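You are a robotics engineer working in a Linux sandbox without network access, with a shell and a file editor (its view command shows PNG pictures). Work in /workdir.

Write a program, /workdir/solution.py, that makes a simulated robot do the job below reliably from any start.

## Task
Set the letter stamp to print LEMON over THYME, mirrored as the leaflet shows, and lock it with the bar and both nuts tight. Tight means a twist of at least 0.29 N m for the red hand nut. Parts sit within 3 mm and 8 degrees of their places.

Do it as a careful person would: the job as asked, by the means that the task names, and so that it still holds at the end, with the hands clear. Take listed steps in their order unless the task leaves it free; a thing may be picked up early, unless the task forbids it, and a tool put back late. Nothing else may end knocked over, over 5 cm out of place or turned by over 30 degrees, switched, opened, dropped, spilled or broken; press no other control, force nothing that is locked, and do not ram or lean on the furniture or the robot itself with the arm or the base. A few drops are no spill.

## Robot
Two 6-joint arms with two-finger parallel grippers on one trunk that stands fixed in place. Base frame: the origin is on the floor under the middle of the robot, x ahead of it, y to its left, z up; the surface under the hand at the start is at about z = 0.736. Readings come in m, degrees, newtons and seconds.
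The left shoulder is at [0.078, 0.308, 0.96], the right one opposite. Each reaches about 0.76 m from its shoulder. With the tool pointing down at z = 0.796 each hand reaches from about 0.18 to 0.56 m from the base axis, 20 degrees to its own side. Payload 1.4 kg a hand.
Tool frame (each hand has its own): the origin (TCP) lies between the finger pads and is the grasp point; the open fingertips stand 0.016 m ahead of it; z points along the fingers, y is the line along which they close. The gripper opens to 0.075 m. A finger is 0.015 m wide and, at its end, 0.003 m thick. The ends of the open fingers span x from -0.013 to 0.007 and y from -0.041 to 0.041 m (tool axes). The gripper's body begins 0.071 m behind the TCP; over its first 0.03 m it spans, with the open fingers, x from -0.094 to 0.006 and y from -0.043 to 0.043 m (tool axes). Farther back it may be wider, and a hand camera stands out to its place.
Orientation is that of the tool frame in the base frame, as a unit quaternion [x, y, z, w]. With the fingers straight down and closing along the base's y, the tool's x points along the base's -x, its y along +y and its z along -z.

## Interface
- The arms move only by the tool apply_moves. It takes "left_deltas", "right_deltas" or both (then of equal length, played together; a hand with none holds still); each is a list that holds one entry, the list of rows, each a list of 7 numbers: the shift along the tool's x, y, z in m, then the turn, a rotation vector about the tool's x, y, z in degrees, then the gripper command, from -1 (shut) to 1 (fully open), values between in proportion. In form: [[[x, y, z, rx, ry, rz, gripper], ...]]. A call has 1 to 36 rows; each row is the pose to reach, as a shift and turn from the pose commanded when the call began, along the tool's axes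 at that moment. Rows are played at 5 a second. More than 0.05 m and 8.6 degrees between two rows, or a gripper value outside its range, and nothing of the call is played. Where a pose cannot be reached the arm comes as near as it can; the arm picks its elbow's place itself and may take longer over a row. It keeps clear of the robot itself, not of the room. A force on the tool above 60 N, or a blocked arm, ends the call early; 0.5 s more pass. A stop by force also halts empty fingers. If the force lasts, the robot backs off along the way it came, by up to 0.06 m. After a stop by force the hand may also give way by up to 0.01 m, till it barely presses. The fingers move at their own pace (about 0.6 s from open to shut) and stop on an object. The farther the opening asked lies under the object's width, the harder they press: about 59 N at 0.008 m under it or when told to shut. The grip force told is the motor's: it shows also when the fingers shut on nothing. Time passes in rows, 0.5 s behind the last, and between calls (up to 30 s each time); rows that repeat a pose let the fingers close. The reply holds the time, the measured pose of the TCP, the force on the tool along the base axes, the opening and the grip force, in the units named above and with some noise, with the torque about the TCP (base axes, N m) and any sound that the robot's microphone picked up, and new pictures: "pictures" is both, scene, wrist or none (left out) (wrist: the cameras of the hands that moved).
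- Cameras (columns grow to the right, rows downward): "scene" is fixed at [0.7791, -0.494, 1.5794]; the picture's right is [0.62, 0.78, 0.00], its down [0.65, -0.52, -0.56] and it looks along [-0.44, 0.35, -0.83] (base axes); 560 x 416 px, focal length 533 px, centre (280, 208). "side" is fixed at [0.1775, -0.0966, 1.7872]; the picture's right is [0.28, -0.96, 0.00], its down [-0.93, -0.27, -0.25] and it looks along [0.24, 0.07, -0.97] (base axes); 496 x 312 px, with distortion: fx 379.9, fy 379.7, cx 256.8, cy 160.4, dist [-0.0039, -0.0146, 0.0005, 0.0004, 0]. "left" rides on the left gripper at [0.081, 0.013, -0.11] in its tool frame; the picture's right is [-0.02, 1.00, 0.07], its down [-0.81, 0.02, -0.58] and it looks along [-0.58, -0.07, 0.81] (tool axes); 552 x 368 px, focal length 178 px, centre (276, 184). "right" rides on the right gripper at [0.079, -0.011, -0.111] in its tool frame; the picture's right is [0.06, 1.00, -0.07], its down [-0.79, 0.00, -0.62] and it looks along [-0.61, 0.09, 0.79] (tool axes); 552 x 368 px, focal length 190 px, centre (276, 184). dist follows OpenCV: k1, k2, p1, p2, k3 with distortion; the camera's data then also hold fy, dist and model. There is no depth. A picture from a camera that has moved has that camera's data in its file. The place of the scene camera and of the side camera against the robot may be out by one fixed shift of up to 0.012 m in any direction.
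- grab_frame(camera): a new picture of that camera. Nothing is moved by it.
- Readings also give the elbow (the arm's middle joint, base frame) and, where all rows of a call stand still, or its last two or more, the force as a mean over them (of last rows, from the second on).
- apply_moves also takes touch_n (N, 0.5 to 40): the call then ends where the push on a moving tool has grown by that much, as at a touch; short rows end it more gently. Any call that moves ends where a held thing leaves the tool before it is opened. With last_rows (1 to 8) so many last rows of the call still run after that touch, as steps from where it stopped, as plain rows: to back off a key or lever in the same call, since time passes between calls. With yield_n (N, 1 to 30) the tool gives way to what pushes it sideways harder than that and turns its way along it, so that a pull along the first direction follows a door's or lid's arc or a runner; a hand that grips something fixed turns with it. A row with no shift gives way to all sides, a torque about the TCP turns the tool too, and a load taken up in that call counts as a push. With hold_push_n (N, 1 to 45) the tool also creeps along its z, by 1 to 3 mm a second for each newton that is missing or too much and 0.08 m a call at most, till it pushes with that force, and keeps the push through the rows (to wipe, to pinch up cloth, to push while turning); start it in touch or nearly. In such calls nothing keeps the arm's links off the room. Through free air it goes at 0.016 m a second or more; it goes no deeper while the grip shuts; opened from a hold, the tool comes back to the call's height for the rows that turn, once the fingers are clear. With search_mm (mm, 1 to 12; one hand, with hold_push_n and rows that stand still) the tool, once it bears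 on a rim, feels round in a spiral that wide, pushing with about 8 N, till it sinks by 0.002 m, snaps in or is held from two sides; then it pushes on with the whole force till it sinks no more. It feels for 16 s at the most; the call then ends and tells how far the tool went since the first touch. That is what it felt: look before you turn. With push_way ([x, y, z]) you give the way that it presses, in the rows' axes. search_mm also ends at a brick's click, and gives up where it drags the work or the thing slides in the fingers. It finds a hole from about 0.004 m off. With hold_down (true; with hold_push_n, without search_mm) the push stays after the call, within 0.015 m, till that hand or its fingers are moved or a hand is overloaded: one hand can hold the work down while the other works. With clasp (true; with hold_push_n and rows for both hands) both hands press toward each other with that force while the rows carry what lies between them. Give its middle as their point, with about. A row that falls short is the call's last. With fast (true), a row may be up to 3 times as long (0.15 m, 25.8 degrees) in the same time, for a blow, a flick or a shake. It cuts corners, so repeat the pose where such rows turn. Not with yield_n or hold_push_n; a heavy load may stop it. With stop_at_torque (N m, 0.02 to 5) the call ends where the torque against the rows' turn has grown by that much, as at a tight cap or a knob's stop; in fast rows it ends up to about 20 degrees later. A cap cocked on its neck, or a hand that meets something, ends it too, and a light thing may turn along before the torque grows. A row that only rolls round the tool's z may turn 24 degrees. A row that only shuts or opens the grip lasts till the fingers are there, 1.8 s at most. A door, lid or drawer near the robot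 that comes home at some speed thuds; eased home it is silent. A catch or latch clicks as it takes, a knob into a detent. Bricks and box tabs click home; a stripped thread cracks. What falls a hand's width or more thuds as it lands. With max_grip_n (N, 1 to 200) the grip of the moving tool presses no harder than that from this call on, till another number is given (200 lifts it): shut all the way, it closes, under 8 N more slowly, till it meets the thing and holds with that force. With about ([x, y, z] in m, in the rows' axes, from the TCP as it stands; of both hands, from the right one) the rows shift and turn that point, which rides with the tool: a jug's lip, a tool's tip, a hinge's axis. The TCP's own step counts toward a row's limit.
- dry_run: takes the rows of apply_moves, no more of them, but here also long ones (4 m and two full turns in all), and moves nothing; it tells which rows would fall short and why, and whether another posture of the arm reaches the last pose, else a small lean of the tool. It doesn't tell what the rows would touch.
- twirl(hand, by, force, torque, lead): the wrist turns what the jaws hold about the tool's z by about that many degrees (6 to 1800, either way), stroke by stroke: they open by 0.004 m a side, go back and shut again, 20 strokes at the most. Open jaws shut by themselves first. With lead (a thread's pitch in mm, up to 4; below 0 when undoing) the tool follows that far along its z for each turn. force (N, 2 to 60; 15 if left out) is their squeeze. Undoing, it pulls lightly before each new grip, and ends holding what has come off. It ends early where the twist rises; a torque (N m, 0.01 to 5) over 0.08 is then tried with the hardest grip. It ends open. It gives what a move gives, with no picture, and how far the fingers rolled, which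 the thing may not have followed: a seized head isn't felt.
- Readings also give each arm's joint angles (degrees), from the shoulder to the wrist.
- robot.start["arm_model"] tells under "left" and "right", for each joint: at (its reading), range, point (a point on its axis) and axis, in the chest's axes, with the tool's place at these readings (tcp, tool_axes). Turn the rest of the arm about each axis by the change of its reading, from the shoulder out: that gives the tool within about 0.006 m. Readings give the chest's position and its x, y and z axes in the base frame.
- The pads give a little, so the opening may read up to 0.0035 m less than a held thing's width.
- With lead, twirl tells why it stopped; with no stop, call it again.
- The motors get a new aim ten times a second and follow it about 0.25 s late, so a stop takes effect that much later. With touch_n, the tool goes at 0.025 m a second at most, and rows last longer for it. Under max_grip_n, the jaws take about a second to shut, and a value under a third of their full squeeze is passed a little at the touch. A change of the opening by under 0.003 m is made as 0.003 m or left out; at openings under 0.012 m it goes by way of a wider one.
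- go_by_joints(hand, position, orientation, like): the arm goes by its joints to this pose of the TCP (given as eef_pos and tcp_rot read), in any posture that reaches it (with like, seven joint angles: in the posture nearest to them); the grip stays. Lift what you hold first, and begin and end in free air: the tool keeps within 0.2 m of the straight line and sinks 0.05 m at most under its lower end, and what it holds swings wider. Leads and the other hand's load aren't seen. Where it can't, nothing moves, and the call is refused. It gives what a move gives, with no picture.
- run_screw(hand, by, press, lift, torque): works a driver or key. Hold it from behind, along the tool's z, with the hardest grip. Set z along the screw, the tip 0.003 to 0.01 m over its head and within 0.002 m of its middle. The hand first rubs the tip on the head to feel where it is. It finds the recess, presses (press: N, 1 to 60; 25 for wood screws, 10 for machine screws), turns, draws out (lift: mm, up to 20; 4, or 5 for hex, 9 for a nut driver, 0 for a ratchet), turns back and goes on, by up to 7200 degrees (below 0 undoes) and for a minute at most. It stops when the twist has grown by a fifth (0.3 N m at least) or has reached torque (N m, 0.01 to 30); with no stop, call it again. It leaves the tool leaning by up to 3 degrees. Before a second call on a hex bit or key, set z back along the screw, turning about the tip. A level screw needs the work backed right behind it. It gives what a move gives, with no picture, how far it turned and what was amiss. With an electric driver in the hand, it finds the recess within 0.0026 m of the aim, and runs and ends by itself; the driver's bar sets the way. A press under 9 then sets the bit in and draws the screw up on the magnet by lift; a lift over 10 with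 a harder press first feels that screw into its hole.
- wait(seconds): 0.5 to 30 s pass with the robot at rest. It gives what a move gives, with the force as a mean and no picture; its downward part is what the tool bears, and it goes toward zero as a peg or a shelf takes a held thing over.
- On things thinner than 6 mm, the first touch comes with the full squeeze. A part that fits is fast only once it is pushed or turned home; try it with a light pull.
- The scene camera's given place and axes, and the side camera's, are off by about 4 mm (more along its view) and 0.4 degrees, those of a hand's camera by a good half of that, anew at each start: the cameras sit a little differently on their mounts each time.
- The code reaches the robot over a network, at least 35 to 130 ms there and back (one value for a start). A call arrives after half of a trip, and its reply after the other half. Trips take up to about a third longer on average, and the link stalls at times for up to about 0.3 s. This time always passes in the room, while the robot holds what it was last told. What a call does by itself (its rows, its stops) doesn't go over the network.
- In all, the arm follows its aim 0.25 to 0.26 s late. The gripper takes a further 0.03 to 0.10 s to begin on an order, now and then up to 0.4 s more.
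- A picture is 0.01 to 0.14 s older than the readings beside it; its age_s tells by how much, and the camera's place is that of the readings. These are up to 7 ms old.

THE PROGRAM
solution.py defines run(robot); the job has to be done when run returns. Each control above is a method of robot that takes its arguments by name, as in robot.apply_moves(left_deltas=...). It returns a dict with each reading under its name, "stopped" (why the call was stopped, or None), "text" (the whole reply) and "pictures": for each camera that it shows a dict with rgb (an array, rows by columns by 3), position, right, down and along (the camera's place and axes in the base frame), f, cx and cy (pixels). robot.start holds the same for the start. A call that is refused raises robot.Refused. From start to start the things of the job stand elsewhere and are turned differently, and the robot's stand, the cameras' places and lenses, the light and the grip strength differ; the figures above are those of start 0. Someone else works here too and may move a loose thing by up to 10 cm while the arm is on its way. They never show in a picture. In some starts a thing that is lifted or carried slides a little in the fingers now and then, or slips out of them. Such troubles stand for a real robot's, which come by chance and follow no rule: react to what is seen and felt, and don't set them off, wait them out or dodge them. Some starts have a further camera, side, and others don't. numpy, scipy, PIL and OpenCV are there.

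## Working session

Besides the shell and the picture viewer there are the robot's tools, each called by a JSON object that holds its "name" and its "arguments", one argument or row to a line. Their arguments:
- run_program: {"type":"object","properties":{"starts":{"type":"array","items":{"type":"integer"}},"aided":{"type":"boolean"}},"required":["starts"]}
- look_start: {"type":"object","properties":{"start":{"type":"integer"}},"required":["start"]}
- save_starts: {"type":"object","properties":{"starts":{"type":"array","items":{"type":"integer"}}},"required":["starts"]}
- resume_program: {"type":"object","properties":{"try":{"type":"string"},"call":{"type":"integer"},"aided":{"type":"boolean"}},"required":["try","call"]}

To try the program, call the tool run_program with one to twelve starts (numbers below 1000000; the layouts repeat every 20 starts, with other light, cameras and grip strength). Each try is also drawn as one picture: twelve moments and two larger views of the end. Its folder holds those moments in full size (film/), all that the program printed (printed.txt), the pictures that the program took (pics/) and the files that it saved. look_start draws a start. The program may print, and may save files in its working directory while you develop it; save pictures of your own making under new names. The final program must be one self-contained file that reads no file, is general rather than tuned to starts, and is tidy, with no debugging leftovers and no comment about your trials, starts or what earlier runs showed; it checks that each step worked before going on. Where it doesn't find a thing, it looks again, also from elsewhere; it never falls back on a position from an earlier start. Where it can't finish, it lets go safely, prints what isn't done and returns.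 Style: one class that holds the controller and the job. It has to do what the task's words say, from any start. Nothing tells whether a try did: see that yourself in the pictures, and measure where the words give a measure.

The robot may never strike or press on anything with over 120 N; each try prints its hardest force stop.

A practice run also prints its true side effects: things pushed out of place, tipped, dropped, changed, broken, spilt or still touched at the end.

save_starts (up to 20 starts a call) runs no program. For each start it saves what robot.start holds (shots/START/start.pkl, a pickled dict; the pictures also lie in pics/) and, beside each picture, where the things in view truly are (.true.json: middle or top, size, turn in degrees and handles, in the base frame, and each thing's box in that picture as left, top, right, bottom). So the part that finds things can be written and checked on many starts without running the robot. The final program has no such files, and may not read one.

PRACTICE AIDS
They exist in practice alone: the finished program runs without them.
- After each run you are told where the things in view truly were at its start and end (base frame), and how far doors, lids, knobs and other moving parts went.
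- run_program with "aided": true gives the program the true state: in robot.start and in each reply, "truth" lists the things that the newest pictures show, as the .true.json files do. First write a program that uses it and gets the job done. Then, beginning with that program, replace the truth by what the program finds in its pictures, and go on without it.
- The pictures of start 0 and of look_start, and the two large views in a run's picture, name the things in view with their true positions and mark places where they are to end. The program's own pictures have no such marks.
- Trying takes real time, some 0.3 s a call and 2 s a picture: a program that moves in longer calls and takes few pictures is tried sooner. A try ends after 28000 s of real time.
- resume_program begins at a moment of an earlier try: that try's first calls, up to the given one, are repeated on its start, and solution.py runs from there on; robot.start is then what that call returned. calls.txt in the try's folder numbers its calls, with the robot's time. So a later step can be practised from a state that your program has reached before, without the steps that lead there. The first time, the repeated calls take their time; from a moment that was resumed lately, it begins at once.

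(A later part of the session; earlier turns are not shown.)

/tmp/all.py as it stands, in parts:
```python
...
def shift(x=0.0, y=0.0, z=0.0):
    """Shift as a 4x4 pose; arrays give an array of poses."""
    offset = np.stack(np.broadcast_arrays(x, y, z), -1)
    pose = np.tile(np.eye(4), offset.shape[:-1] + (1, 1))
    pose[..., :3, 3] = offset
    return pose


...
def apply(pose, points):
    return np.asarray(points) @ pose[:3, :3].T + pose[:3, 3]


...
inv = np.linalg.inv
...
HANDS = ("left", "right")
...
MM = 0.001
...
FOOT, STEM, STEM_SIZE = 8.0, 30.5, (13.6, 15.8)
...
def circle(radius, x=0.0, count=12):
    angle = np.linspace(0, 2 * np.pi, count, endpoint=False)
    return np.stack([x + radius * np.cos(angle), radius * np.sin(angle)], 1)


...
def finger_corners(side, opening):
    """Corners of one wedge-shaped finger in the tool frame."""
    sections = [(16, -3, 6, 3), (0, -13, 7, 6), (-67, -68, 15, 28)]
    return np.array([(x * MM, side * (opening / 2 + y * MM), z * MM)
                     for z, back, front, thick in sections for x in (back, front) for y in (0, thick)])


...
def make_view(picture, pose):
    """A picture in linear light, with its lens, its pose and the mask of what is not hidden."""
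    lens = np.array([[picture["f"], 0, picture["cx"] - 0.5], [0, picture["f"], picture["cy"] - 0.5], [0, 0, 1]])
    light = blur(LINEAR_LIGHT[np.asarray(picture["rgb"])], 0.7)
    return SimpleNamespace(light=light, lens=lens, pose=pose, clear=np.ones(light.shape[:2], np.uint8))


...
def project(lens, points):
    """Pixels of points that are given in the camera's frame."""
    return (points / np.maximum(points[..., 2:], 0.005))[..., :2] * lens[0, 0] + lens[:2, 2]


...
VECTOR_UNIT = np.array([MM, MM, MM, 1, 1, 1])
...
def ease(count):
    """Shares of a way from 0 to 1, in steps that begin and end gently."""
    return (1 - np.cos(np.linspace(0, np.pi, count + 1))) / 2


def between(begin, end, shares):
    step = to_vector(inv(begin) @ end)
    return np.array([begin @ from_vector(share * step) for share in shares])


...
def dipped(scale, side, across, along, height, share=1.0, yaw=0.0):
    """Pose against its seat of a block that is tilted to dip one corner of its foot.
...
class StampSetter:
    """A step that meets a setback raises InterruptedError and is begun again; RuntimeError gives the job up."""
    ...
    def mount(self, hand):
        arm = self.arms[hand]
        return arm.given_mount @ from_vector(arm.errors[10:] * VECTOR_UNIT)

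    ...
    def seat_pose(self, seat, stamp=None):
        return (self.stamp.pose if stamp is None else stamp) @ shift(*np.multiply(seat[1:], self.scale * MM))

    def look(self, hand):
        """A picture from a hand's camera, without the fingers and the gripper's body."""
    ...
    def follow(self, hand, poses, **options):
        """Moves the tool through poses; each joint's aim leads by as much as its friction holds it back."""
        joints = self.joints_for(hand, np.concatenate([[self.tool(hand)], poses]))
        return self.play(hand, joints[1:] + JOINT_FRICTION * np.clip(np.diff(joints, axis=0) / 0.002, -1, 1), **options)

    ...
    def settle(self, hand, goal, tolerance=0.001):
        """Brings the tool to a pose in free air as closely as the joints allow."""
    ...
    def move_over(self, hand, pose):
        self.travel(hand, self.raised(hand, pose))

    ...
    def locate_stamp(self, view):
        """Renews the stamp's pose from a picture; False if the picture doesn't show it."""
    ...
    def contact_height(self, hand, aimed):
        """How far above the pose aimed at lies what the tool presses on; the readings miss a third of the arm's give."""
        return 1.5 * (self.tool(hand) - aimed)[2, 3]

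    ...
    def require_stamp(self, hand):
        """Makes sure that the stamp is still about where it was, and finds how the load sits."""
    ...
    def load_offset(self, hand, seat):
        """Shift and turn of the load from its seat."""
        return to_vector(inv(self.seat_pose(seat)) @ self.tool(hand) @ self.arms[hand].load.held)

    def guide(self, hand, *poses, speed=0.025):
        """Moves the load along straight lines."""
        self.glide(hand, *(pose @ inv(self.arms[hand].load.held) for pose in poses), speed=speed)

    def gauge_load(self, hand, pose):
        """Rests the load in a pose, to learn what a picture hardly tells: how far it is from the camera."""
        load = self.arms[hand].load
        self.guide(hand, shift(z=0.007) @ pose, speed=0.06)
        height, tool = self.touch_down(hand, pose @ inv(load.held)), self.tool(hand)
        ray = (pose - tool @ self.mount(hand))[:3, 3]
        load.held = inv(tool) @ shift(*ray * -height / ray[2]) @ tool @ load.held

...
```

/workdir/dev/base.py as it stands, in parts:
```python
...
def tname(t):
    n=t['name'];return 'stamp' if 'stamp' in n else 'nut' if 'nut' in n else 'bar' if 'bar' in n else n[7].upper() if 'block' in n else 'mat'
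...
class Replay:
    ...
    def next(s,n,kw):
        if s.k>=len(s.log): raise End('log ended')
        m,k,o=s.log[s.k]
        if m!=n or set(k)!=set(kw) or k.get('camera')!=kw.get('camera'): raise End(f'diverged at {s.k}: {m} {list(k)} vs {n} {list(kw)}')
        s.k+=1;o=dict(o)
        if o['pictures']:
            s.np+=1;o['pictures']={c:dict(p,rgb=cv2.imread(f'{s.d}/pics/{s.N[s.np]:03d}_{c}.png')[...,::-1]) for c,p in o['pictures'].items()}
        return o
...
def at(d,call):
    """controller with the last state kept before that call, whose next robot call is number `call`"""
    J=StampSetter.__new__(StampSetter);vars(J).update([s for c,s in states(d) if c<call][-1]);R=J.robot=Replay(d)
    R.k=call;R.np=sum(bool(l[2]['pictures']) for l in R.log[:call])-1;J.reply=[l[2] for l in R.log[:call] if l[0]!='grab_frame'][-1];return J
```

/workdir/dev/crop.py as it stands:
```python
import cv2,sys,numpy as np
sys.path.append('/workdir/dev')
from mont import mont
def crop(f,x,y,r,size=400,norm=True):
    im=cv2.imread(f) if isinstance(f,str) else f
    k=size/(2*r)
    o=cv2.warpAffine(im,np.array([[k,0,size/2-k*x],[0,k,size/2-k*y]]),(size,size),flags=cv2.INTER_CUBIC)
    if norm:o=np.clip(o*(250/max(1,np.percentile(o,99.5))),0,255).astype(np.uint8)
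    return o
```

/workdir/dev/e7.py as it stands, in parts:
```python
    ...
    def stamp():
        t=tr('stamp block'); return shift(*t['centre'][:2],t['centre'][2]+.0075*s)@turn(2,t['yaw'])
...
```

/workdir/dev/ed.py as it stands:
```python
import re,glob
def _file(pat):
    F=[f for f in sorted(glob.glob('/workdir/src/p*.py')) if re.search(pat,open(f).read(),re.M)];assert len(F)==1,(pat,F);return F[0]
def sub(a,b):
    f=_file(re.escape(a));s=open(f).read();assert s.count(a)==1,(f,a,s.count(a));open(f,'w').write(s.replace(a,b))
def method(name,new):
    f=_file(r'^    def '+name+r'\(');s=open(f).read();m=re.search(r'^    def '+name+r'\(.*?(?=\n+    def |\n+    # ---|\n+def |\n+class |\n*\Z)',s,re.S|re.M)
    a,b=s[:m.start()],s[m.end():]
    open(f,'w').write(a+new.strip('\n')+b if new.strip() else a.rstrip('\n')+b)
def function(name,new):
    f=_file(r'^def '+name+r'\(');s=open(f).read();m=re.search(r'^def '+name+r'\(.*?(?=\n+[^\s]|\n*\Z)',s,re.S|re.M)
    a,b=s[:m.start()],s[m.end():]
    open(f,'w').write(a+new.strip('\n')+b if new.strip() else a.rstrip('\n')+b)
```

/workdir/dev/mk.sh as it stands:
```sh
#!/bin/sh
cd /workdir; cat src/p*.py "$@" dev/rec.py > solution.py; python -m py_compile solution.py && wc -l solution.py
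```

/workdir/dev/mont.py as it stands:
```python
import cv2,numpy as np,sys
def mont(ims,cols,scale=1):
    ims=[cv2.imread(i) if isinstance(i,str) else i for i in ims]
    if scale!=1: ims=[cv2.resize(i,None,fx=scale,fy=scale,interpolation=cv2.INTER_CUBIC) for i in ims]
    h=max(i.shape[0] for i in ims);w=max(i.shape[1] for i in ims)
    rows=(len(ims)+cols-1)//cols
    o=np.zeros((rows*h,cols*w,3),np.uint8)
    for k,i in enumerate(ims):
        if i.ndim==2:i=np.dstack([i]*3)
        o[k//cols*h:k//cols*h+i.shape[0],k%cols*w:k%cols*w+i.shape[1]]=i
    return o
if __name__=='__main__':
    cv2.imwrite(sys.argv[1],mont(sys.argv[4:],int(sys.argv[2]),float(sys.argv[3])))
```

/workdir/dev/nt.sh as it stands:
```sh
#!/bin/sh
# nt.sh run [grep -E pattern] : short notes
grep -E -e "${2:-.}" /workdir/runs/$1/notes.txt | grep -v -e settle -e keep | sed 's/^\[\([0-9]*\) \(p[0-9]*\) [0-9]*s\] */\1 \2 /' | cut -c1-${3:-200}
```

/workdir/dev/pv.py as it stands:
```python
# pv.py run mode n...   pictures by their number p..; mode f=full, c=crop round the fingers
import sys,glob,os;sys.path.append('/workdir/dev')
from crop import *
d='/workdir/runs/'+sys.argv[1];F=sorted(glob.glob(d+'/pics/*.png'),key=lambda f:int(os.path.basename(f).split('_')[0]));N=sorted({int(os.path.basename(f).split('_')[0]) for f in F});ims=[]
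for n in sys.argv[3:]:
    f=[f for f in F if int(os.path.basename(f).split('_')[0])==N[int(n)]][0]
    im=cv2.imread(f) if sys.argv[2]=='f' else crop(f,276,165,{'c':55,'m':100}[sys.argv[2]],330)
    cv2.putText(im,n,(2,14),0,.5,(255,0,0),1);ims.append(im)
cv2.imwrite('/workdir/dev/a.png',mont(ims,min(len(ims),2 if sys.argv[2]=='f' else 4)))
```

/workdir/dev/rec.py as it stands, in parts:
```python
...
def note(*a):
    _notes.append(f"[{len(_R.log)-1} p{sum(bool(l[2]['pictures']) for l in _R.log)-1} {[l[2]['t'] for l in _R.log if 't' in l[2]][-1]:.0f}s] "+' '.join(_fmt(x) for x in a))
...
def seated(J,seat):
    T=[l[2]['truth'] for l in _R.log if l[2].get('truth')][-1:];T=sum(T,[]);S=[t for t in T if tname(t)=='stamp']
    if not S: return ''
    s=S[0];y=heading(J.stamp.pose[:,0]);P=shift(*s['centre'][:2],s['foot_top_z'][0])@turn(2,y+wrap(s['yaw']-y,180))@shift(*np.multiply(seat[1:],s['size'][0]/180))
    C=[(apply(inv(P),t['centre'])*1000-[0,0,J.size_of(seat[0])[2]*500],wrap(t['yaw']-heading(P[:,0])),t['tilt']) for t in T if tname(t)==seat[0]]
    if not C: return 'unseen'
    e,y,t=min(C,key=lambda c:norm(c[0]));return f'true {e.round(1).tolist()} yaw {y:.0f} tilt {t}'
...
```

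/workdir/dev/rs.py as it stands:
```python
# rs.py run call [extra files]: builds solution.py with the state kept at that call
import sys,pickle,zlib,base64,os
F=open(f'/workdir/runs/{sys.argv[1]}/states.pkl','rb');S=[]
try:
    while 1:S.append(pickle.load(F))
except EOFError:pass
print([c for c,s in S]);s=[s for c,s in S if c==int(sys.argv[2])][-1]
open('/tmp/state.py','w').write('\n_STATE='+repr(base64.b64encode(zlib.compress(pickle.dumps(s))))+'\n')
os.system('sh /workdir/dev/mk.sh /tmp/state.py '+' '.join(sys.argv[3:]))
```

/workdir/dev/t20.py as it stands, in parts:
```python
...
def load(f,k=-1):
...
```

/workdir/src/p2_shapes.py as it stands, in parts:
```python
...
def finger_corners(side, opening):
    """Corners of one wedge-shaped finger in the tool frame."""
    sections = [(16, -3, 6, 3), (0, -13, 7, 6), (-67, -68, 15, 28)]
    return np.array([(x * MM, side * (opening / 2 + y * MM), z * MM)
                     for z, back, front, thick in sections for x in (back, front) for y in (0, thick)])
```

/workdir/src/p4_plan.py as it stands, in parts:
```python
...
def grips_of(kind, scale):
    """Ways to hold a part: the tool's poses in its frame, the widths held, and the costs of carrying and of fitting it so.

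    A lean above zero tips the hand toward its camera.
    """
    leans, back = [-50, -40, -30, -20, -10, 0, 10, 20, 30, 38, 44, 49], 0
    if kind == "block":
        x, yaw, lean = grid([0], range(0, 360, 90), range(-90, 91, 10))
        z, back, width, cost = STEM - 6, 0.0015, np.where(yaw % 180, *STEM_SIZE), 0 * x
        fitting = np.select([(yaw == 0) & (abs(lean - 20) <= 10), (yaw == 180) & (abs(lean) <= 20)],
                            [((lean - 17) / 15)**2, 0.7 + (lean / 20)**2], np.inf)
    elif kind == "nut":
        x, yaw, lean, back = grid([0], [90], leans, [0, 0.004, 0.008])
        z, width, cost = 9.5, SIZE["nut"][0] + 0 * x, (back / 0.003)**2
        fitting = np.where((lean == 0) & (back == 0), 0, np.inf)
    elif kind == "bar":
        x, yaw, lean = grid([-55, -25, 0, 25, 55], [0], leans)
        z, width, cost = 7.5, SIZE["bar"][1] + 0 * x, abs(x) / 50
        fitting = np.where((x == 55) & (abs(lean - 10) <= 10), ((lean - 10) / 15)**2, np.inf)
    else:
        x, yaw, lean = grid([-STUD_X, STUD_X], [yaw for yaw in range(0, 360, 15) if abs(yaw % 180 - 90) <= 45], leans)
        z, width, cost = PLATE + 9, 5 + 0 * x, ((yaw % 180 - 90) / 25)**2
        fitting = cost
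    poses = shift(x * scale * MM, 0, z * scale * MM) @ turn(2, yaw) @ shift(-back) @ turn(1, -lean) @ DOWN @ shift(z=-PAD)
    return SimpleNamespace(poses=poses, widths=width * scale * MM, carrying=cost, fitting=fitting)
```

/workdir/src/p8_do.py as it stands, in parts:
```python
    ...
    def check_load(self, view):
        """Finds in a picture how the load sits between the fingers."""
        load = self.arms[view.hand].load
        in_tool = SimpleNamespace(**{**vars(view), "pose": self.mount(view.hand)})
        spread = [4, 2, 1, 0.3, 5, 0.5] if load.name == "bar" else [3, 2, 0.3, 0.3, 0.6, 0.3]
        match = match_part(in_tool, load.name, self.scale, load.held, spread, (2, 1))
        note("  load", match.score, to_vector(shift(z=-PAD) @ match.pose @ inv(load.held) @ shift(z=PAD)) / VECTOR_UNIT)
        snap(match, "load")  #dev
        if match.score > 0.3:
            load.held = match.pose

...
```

```bash
cd /workdir && python dev/pv.py 020_start0 c 15 16 17 18 70 71 72 73 74 100 101 104 && sh dev/nt.sh 020_start0 ' load| stamp \[0|touch' 110 | awk '$1>48 && $1<80 || $1>305 && $1<345' && python - <<'E'
exec(open('/workdir/dev/base.py').read())
L=pickle.load(open('/workdir/runs/020_start0/log.pkl','rb'))
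for k in list(range(305,345))+list(range(468,513)):
    o=L[k][2]
    if o['pictures']: print(k,[(tname(t),t['centre'],t['yaw'],t['tilt']) for t in o['truth'] if tname(t) in (('T','H','stamp') if k<400 else ('E',)) ])
E
```

```text
53 p15 load 0.85 [-0.41 0.47 -0.06 -0.11 0.09 0.09]
53 p15 stamp [0.83 0.83] 0.91 [1.3 -0.54 0.61 0.06 -0.01 -0.3]
55 p15 touch -5.46 pressed -0.46 [1.2 1.6 1.7]
56 p15 touch -5.1 pressed 3.9 [1.8 1 9]
61 p16 load 0.67 [-0.02 0.29 0.05 -0.03 -0.65 0.03]
61 p16 stamp [0.83 0.83] 0.9 [3.3 2.8 -0.11 0.21 0.09 -0.6]
63 p16 touch -0.3 pressed 4.7 [-2 -1.3 13.2]
68 p17 load 0.65 [-0.12 -0.01 0.04 -0.01 -0.58 0]
68 p17 stamp [0.24 0.83] 0.91 [4.9 7.7 0.06 0.12 -0.11 -1.5]
70 p17 touch 0.39 pressed 5.39 [-1.2 -0.5 11.1]
75 p18 load 0.6 [-0.16 -0.03 0.05 -0.03 -0.37 0.02]
75 p18 stamp [0.84 0.84] 0.91 [-1.7 4.2 -0.39 -0.22 0.07 0.57]
77 p18 touch 0.98 pressed 5.98 [-4.5 -1.4 10.1]
311 p70 load 0.83 [-0.34 -0.02 0.04 0.03 -0.55 -0.05]
311 p70 stamp [0.5] 0.9 [0.23 0.23 0.11 0.51 0.06 -0.01]
313 p70 touch -2.03 pressed 2.97 [-1.8 -1.3 8]
314 p70 touch -1.08 pressed 7.92 [-5.7 -2.3 12.4]
319 p71 load 0.85 [0.04 0.47 0.07 -0 -0.73 -0.06]
319 p71 stamp [0.55] 0.89 [2.5 3.1 -0.45 -0.17 0.27 1.4]
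321 p71 touch -0.14 pressed 4.86 [3.7 0.7 10.1]
326 p72 load 0.82 [0.01 -0.08 0.08 0.01 -0.64 -0.05]
326 p72 stamp [0.52] 0.89 [0.02 1.7 0.77 1.2 -0.15 -0.53]
328 p72 touch -0.39 pressed 4.61 [-7.4 -1.6 8.8]
333 p73 load 0.8 [-0.15 -0.13 0.03 0.1 -0.65 -0.02]
333 p73 stamp [0.57] 0.89 [3.1 6.1 -1.4 -0.36 -0.04 1.8]
335 p73 touch 1.53 pressed 6.53 [4.4 0.5 12.1]
340 p74 load 0.79 [0.01 0.24 -0.01 0.05 -0.3 -0.1]
342 p74 touch 3 pressed 8 [1.7 -1.8 17.2]
306 [('stamp', [0.437, -0.119, 0.759], -27.0, 0), ('T', [0.457, -0.147, 0.774], -26.0, 0), ('H', [0.328, 0.016, 0.752], -36.0, 0)]
311 [('stamp', [0.437, -0.119, 0.759], -27.0, 0), ('T', [0.457, -0.147, 0.774], -26.0, 0), ('H', [0.441, -0.141, 0.822], -27.0, 1)]
319 [('stamp', [0.441, -0.118, 0.759], -26.0, 0), ('T', [0.462, -0.145, 0.774], -25.0, 0), ('H', [0.443, -0.139, 0.823], -26.0, 2)]
326 [('stamp', [0.441, -0.117, 0.759], -26.0, 0), ('T', [0.464, -0.146, 0.775], -26.0, 11), ('H', [0.444, -0.14, 0.821], -25.0, 2)]
333 [('stamp', [0.447, -0.113, 0.759], -24.0, 0), ('T', [0.468, -0.14, 0.774], -25.0, 0), ('H', [0.449, -0.138, 0.824], -26.0, 3), ('stamp', [0.723, -0.104, 0.877], -85.0, 0)]
340 [('stamp', [0.449, -0.111, 0.759], -25.0, 0), ('T', [0.477, -0.331, 0.82], 12.0, 8), ('H', [0.46, -0.334, 0.825], 13.0, 1)]
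470 [('E', [0.484, -0.099, 0.774], -25.0, 0), ('E', [0.424, -0.106, 0.83], -24.0, 2)]
478 [('E', [0.492, -0.095, 0.774], -26.0, 0), ('E', [0.428, -0.107, 0.827], -24.0, 3)]
485 [('E', [0.497, -0.095, 0.774], -26.0, 0), ('E', [0.436, -0.105, 0.827], -25.0, 2)]
492 [('E', [0.507, -0.088, 0.774], -26.0, 0), ('E', [0.441, -0.102, 0.825], -25.0, 2)]
499 [('E', [0.512, -0.09, 0.774], -26.0, 0), ('E', [0.461, -0.334, 0.823], 13.0, 2)]
510 [('E', [0.512, -0.09, 0.774], -26.0, 0), ('E', [0.439, -0.342, 0.747], -85.0, 90)]
512 [('E', [0.512, -0.09, 0.774], -26.0, 0), ('E', [0.439, -0.342, 0.747], -85.0, 90)]
```

View /workdir/dev/a.png

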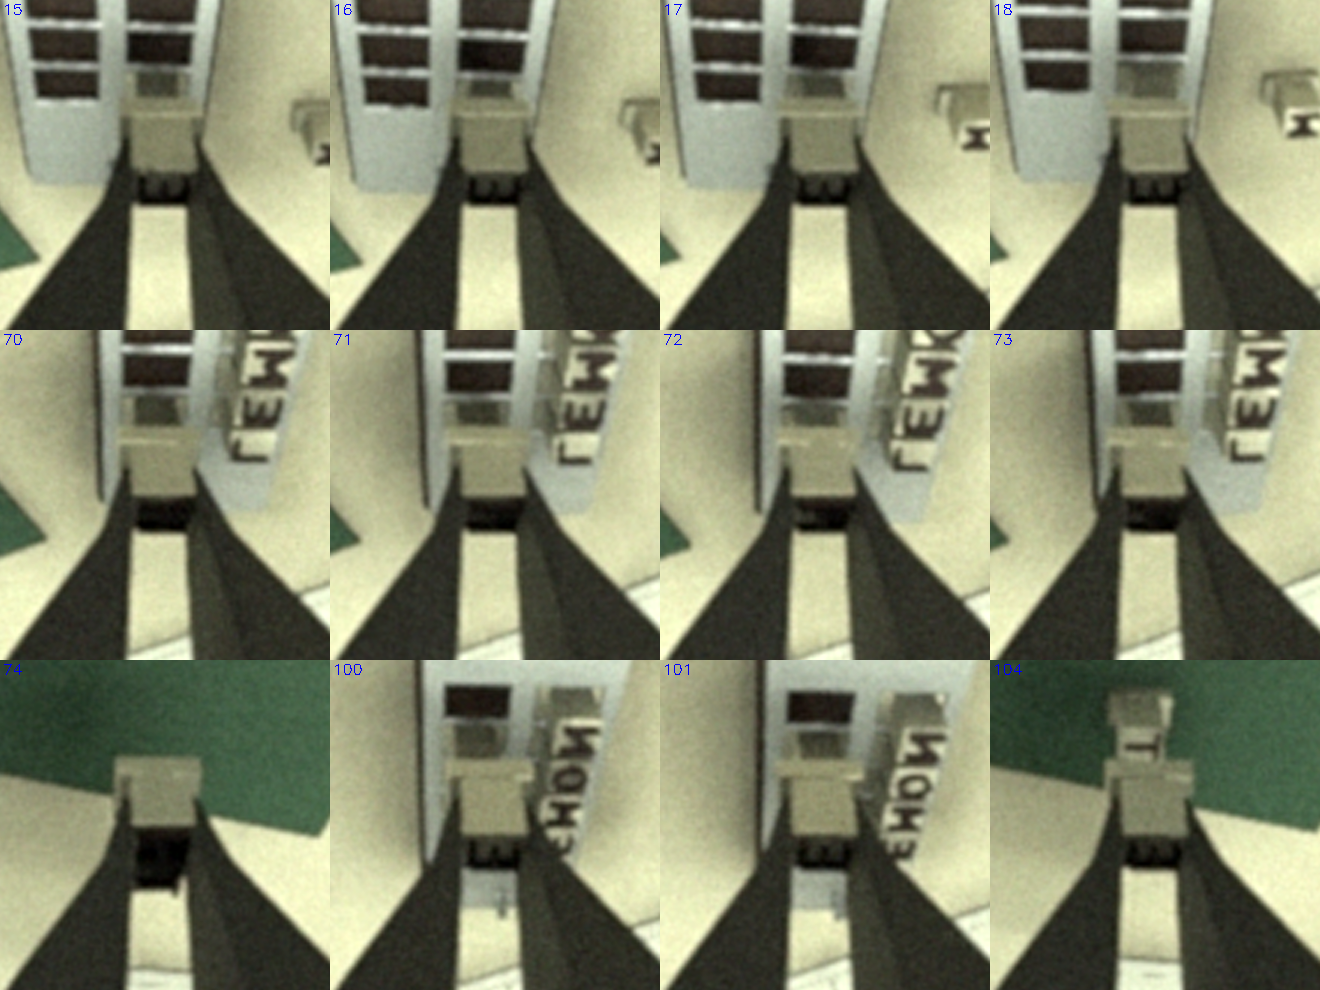

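```bash
cd /workdir && cat > dev/t25.py <<'E'
exec(open('/workdir/dev/base.py').read())
ims=[]
for run in ['016_start0']:
    J=at(run,66);R=Replay(run);P={h:[] for h in HANDS}
    for k in range(1,66):
        n,kw,_=R.log[k];o=R.next(n,kw)
        if n=='grab_frame' and kw['camera'] in HANDS: P[kw['camera']].append(o['pictures'][kw['camera']])
    for h in HANDS:
        im=np.percentile([p['rgb'] for p in P[h]],60,axis=0).astype(np.uint8)[...,::-1];v=make_view(P[h][0],J.mount(h));K=5
        im=cv2.resize(im,None,fx=K,fy=K,interpolation=cv2.INTER_CUBIC);im=(255*(im/im.max())**.6).astype(np.uint8)
        for s in (-1,1):
            px=(project(v.lens,apply(inv(v.pose),finger_corners(s,.0752)))+.5)*K-.5
            for p in px: cv2.circle(im,tuple(np.round(p).astype(int).tolist()),2,(0,0,255),-1)
        ims.append(im[125*K:235*K,170*K:390*K])
cv2.imwrite('/workdir/dev/a.png',mont(ims,1))
E
python dev/t25.py
```

```text
(no output)
```

View /workdir/dev/a.png

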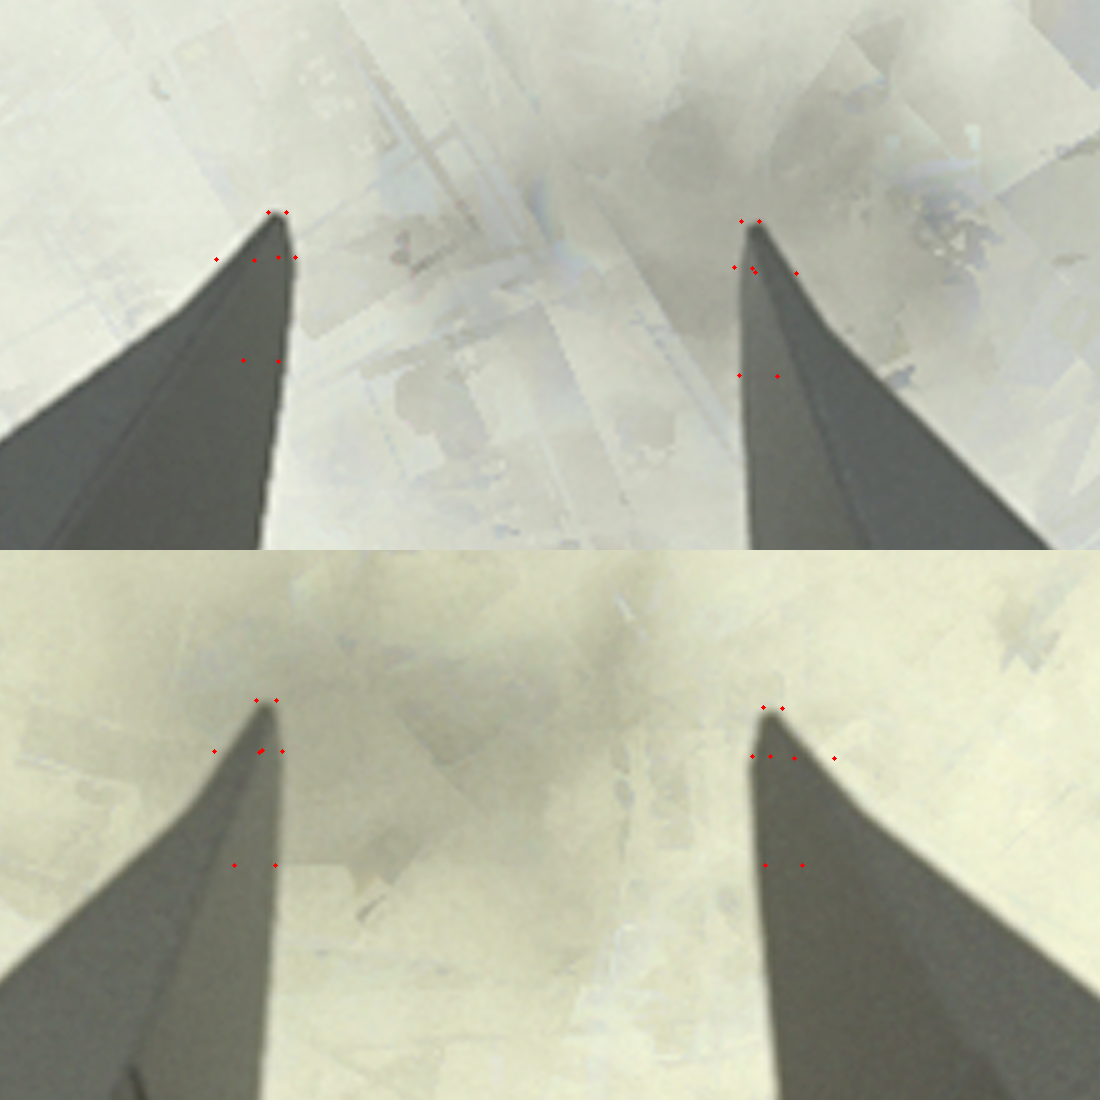

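```bash
cd /workdir && python - <<'E'
exec(open('/workdir/dev/ed.py').read())
sub("z, back, width, cost = STEM - 6, 0.0015, np.where","z, back, width, cost = STEM - 6, np.where(yaw == 0, 0.006, 0.0), np.where")
sub('[3, 2, 0.3, 0.3, 0.6, 0.3]','[3, 0.5, 0.3, 0.1, 0.1, 0.1]')
sub("sections = [(16, -3, 6, 3), (0, -13, 7, 6), (-67, -68, 15, 28)]","sections = [(16, -5, 6, 3), (0, -18, 7, 6), (-67, -70, 15, 28)]")
E
cat > dev/x_ins.py <<'E'


def _spy(J,hand,seat,*tag):
    J.robot.grab_frame(camera=hand);a=J.arms[hand];s=[t for t in _R.log[-1][2]['truth'] if tname(t)=='stamp'][0]
    note('   SPY',*tag,'est',(J.load_offset(hand,seat)/VECTOR_UNIT)[:3],J.reply[hand+'_ft_force'][2],seated(J,seat),'stamp',apply(inv(J.stamp.pose),s['centre'])[:2]*1000)
def _try(self,hand,seat,side,err,V,spy=False):
    load=self.arms[hand].load;E=np.eye(4)
    def poses(*steps): return [self.seat_pose(seat)@E@dipped(self.scale,side,*s) for s in steps]
    self.move_over(hand,self.seat_pose(seat)@inv(load.held));self.require_stamp(hand)
    self.gauge_load(hand,*poses((-7,0,0,0)))
    if V==1:
        self.guide(hand,*poses((-5,0,5,0),(0,4,5)),speed=0.04);self.locate_stamp(self.look(hand))
        E=shift(err[0]*MM,err[1]*MM)
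        self.settle(hand,poses((3.5,4,3))[0]@inv(load.held))
        steps=[(3.5,4,3),(3.5,4,-3),(1,-7,-3.5),(-7,-4,-5.5),(-5,-4,-9,0),(-3,-3,-10,0,2),(2,2,-10,0,-2),(0,0,-13,0)]
    else:
        E=shift(err[0]*MM,err[1]*MM)
        self.guide(hand,*poses((-5,0,5,0),(0,5,5)),speed=0.04)
        self.settle(hand,poses((6,6,3))[0]@inv(load.held),0.003)
        steps=[(6,6,3),(5,6,-3.5),(-2,4,-3),(3,-2,-3),(-2,-9,-3.5),(-8,-5,-5.5),(-5,-6,-9,0),(-3,-3,-10,0,2),(2,2,-10,0,-2),(0,0,-13,0)]
    P=poses(*steps)
    if spy:
        _spy(self,hand,seat,'above')
        for a,b,s in zip(P,P[1:5],steps[1:]):
            self.follow(hand,between(a@inv(load.held),b@inv(load.held),ease(5))[1:]);_spy(self,hand,seat,s)
        self.guide(hand,*P[5:])
    else: self.guide(hand,*P[1:])
    z=self.contact_height(hand,P[-1]@inv(load.held))*1000-13
    _spy(self,hand,seat,'RESULT V',V,'side',side,'err',err,'z',z)
    return z
def _ins(self, hand, seat, attempt):
    for err in ((0,0),(2,2),(-2,2),(2,-2),(-2,-2)):
        for V in (1,2):
            for side in (-1,1):
                _try(self,hand,seat,side,err,V,spy=err==(0,0) and side<0)
    raise RuntimeError('stop')
StampSetter.insert_block=_ins
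E
python dev/rs.py 020_start0 42 dev/x_ins.py
```

```text
1684 solution.py
[2, 2, 23, 42, 89, 125, 144, 177, 198, 219, 242, 247, 255, 279, 298, 349, 375, 398, 427, 457, 510]
```

{"name": "resume_program", "arguments": {
  "try": "020_start0",
  "call": 42,
  "aided": true
}}

```text
start 0: the program ran to its end; ended at 398 s after 268 calls; force stops 0; side effects: ls type1 is still touched; picture: runs/021_start0/film.png
truly, at the start (base frame, m): letter stamp block middle [0.448, -0.168, 0.759], turned 13.0 degrees; letter l block middle [0.328, -0.05, 0.752], turned 63.0 degrees; letter e block middle [0.446, 0.005, 0.752], turned -38.0 degrees; letter m block middle [0.471, -0.073, 0.752], turned 161.0 degrees; letter o block middle [0.52, -0.031, 0.752], turned 110.0 degrees; letter n block middle [0.423, 0.264, 0.756], turned 131.0 degrees; letter t block middle [0.41, -0.036, 0.752], turned -160.0 degrees; letter h block middle [0.328, 0.016, 0.752], turned -36.0 degrees; letter y block middle [0.556, 0.106, 0.752], turned -44.0 degrees; letter m block middle [0.509, -0.432, 0.752], turned -114.0 degrees; letter e block middle [0.339, -0.328, 0.752], turned 88.0 degrees; brass lock bar middle [0.266, -0.101, 0.74], turned -86.0 degrees; red hand nut middle [0.418, 0.339, 0.742], turned 141.0 degrees; red hand nut middle [0.277, -0.267, 0.742], turned 25.0 degrees; short type mat middle [0.446, -0.315, 0.738], turned -90.0 degrees; letter r block middle [0.48, 0.185, 0.756], turned -88.0 degrees
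truly, at the end (base frame, m): letter stamp block middle [0.585, -0.123, 0.759], turned 18.0 degrees; letter l block middle [0.328, -0.05, 0.752], turned 63.0 degrees; letter e block middle [0.526, -0.132, 0.877], turned 18.0 degrees; letter m block middle [0.471, -0.073, 0.752], turned 161.0 degrees; letter o block middle [0.52, -0.031, 0.752], turned 110.0 degrees; letter n block middle [0.423, 0.264, 0.756], turned 131.0 degrees; letter t block middle [0.41, -0.036, 0.752], turned -160.0 degrees; letter h block middle [0.328, 0.016, 0.752], turned -36.0 degrees; letter y block middle [0.556, 0.106, 0.752], turned -44.0 degrees; letter m block middle [0.509, -0.432, 0.752], turned -114.0 degrees; letter e block middle [0.322, -0.204, 0.743], turned -94.0 degrees; brass lock bar middle [0.266, -0.101, 0.74], turned -86.0 degrees; red hand nut middle [0.418, 0.339, 0.742], turned 141.0 degrees; red hand nut middle [0.277, -0.267, 0.742], turned 25.0 degrees; short type mat middle [0.446, -0.315, 0.738], turned -90.0 degrees; letter stamp leaflet middle [0.777, -0.093, 0.877], turned -83.0 degrees
  File "solution.py", line 1571, in persist
    raise RuntimeError("too many setbacks")
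RuntimeError: too many setbacks
```

```bash
cd /workdir; head -3 runs/020_start0/calls.txt; sh dev/nt.sh 021_start0 'SPY|SETB|FITT|Error|DROP| grip' 170
```

```text
1 0.1 s grab_frame
2 0.2 s grab_frame
3 2.2 s apply_moves
4 p2 plan E right cost 0.54 take 0.03 grip 10 slack 0 tilt 9.53 direct
6 p3 SETBACK a part was not in its place
7 p3 SETBACK out of reach
9 p4 plan E right cost 0.55 take 0.04 grip 10 slack 0 tilt 10.8 direct
17 p6 grip 14 14.59 59
22 p8 SETBACK the stamp was not in its place
36 p10 plan E right cost 0.54 take 0.03 grip 10 slack 0 tilt 9.63 direct
44 p12 grip 14 14.59 59.2
58 p16 SPY above est [-2.1 3.8 12.7] -3.5 true [-8.8, -0.9, 12.5] yaw 1 tilt 21 stamp [8.3 -6.2]
60 p17 SPY [3.5 4 -3] est [0.79 5.6 8.8] 11.4 true [-9.8, -0.6, 10.5] yaw 1 tilt 22 stamp [13.6 -5.5]
62 p18 SPY [1 -7 -3.5] est [-2.2 -2.3 9.3] 0.4 true [-13.6, -3.9, 9.5] yaw 2 tilt 22 stamp [12.6 -9.4]
64 p19 SPY [-7 -4 -5.5] est [-7.8 -1.4 7.3] -1 true [-17.5, -3.0, 7.5] yaw 1 tilt 22 stamp [12.4 -10.3]
66 p20 SPY [-5 -4 -9 0] est [11.1 1.4 4.3] 15.7 true [-12.9, -0.9, 7.5] yaw 1 tilt 5 stamp [32.3 -5.1]
68 p21 SPY RESULT V 1 side -1 err [0 0] z 1.61 est [12.2 2.9 4.6] 15.6 true [-12.9, -0.9, 7.5] yaw 1 tilt 3 stamp [32.3 -5.1]
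71 p22 SETBACK the stamp was not in its place
82 p24 plan E right cost 0.54 take 0.03 grip 10 slack 0 tilt 10.32 direct
90 p26 grip 14 14.59 59
104 p30 SPY above est [-2.4 3.6 11.3] 2.1 true [-7.4, 0.9, 10.5] yaw 1 tilt 21 stamp [9.6 -7]
106 p31 SPY [3.5 4 -3] est [-0.89 4.2 7] 7.5 true [-5.4, 0.4, 6.5] yaw 1 tilt 21 stamp [9.6 -7]
108 p32 SPY [1 -7 -3.5] est [-1.1 -4.6 7.8] -2.6 true [-5.1, -2.7, 6.5] yaw 1 tilt 21 stamp [8.4 -11.8]
110 p33 SPY [-7 -4 -5.5] est [-9.9 -3.9 5.8] -1.8 true [-4.6, -1.9, 4.5] yaw 0 tilt 21 stamp [-0.29 -13.8]
112 p34 SPY [-5 -4 -9 0] est [2 -0.47 -0.05] 7.8 true [-0.0, 0.0, 0.5] yaw 0 tilt 2 stamp [8.9 -9.9]
114 p35 SPY RESULT V 1 side -1 err [0 0] z -4.1 est [-0.03 -0.49 0.36] 10.2 true [0.2, 1.0, 0.5] yaw 0 tilt 1 stamp [8.7 -10.8]
128 p38 SPY RESULT V 1 side 1 err [0 0] z 2.03 est [7.5 3.2 4.3] 16.2 true [-16.5, -0.0, 0.5] yaw 0 tilt 3 stamp [38.5 -5.3]
131 p39 SETBACK the stamp was not in its place
144 p41 plan E right cost 0.54 take 0.03 grip 10 slack 0 tilt 9.79 direct
152 p43 grip 0 14.59 42.5
154 p43 SETBACK the grip missed
160 p45 plan E right cost 0.54 take 0.03 grip 10 slack 0 tilt 9.32 direct
171 p47 grip 14 14.59 59.1
186 p51 SPY above est [-3.1 5.3 11.6] -0.8 true [-10.0, 1.5, 10.5] yaw 2 tilt 21 stamp [9.6 -7.2]
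188 p52 SPY [3.5 4 -3] est [3.1 5.6 9.2] 7.7 true [-10.2, 0.5, 9.5] yaw 1 tilt 23 stamp [17.2 -6]
190 p53 SPY [1 -7 -3.5] est [1.2 -1.4 10.1] 0.1 true [-12.2, -3.2, 9.5] yaw 1 tilt 24 stamp [16.4 -8.9]
192 p54 SPY [-7 -4 -5.5] est [-5.7 -0.7 7.5] 0.8 true [-18.2, -2.7, 6.5] yaw 1 tilt 24 stamp [15.9 -10.9]
194 p55 SPY [-5 -4 -9 0] est [1.9 -0.32 -0.52] 8.4 true [-15.7, 1.0, 0.5] yaw 0 tilt 3 stamp [24.1 -11]
196 p56 SPY RESULT V 1 side -1 err [0 0] z -5.08 est [0.83 0.9 -0.25] 10.4 true [-15.7, 1.0, 0.5] yaw -1 tilt 2 stamp [24.1 -11]
210 p59 SPY RESULT V 1 side 1 err [0 0] z 1.6 est [4.7 4.5 4.2] 14.4 true [-16.0, 0.0, 0.5] yaw 2 tilt 0 stamp [34.2 -5.5]
213 p60 SETBACK the stamp was not in its place
228 p63 plan E right cost 1.98 take 0.28 grip 12 slack 0 tilt 30.52 direct
236 p65 grip 14 14.59 58.8
251 p69 SPY above est [-5 5.7 9.2] 2.8 true [-18.5, -2.2, 6.5] yaw 2 tilt 17 stamp [34.5 -0.12]
253 p70 SPY [3.5 4 -3] est [-2.8 6.7 6.4] 5.2 true [-18.3, -2.2, 4.5] yaw 1 tilt 17 stamp [37.6 -0.09]
255 p71 SPY [1 -7 -3.5] est [-3.2 -3 6.9] -2.3 true [-19.0, -1.8, 3.5] yaw 0 tilt 18 stamp [36.7 -9.3]
257 p72 SPY [-7 -4 -5.5] est [-8.5 -2.4 6.4] -1.8 true [-18.3, -3.1, 3.5] yaw 0 tilt 18 stamp [31.7 -8.7]
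259 p73 SPY [-5 -4 -9 0] est [8.2 1.8 5.2] 8.3 true [-15.4, 0.0, 0.5] yaw 1 tilt 1 stamp [47.5 -5.4]
261 p74 SPY RESULT V 1 side -1 err [0 0] z 4.25 est [11.5 3.7 5.6] 10.3 true [-15.7, 0.0, 0.5] yaw 0 tilt 0 stamp [50 -4.1]
268 p76 SETBACK the stamp was not in its place
    raise RuntimeError("too many setbacks")
RuntimeError: too many setbacks
```

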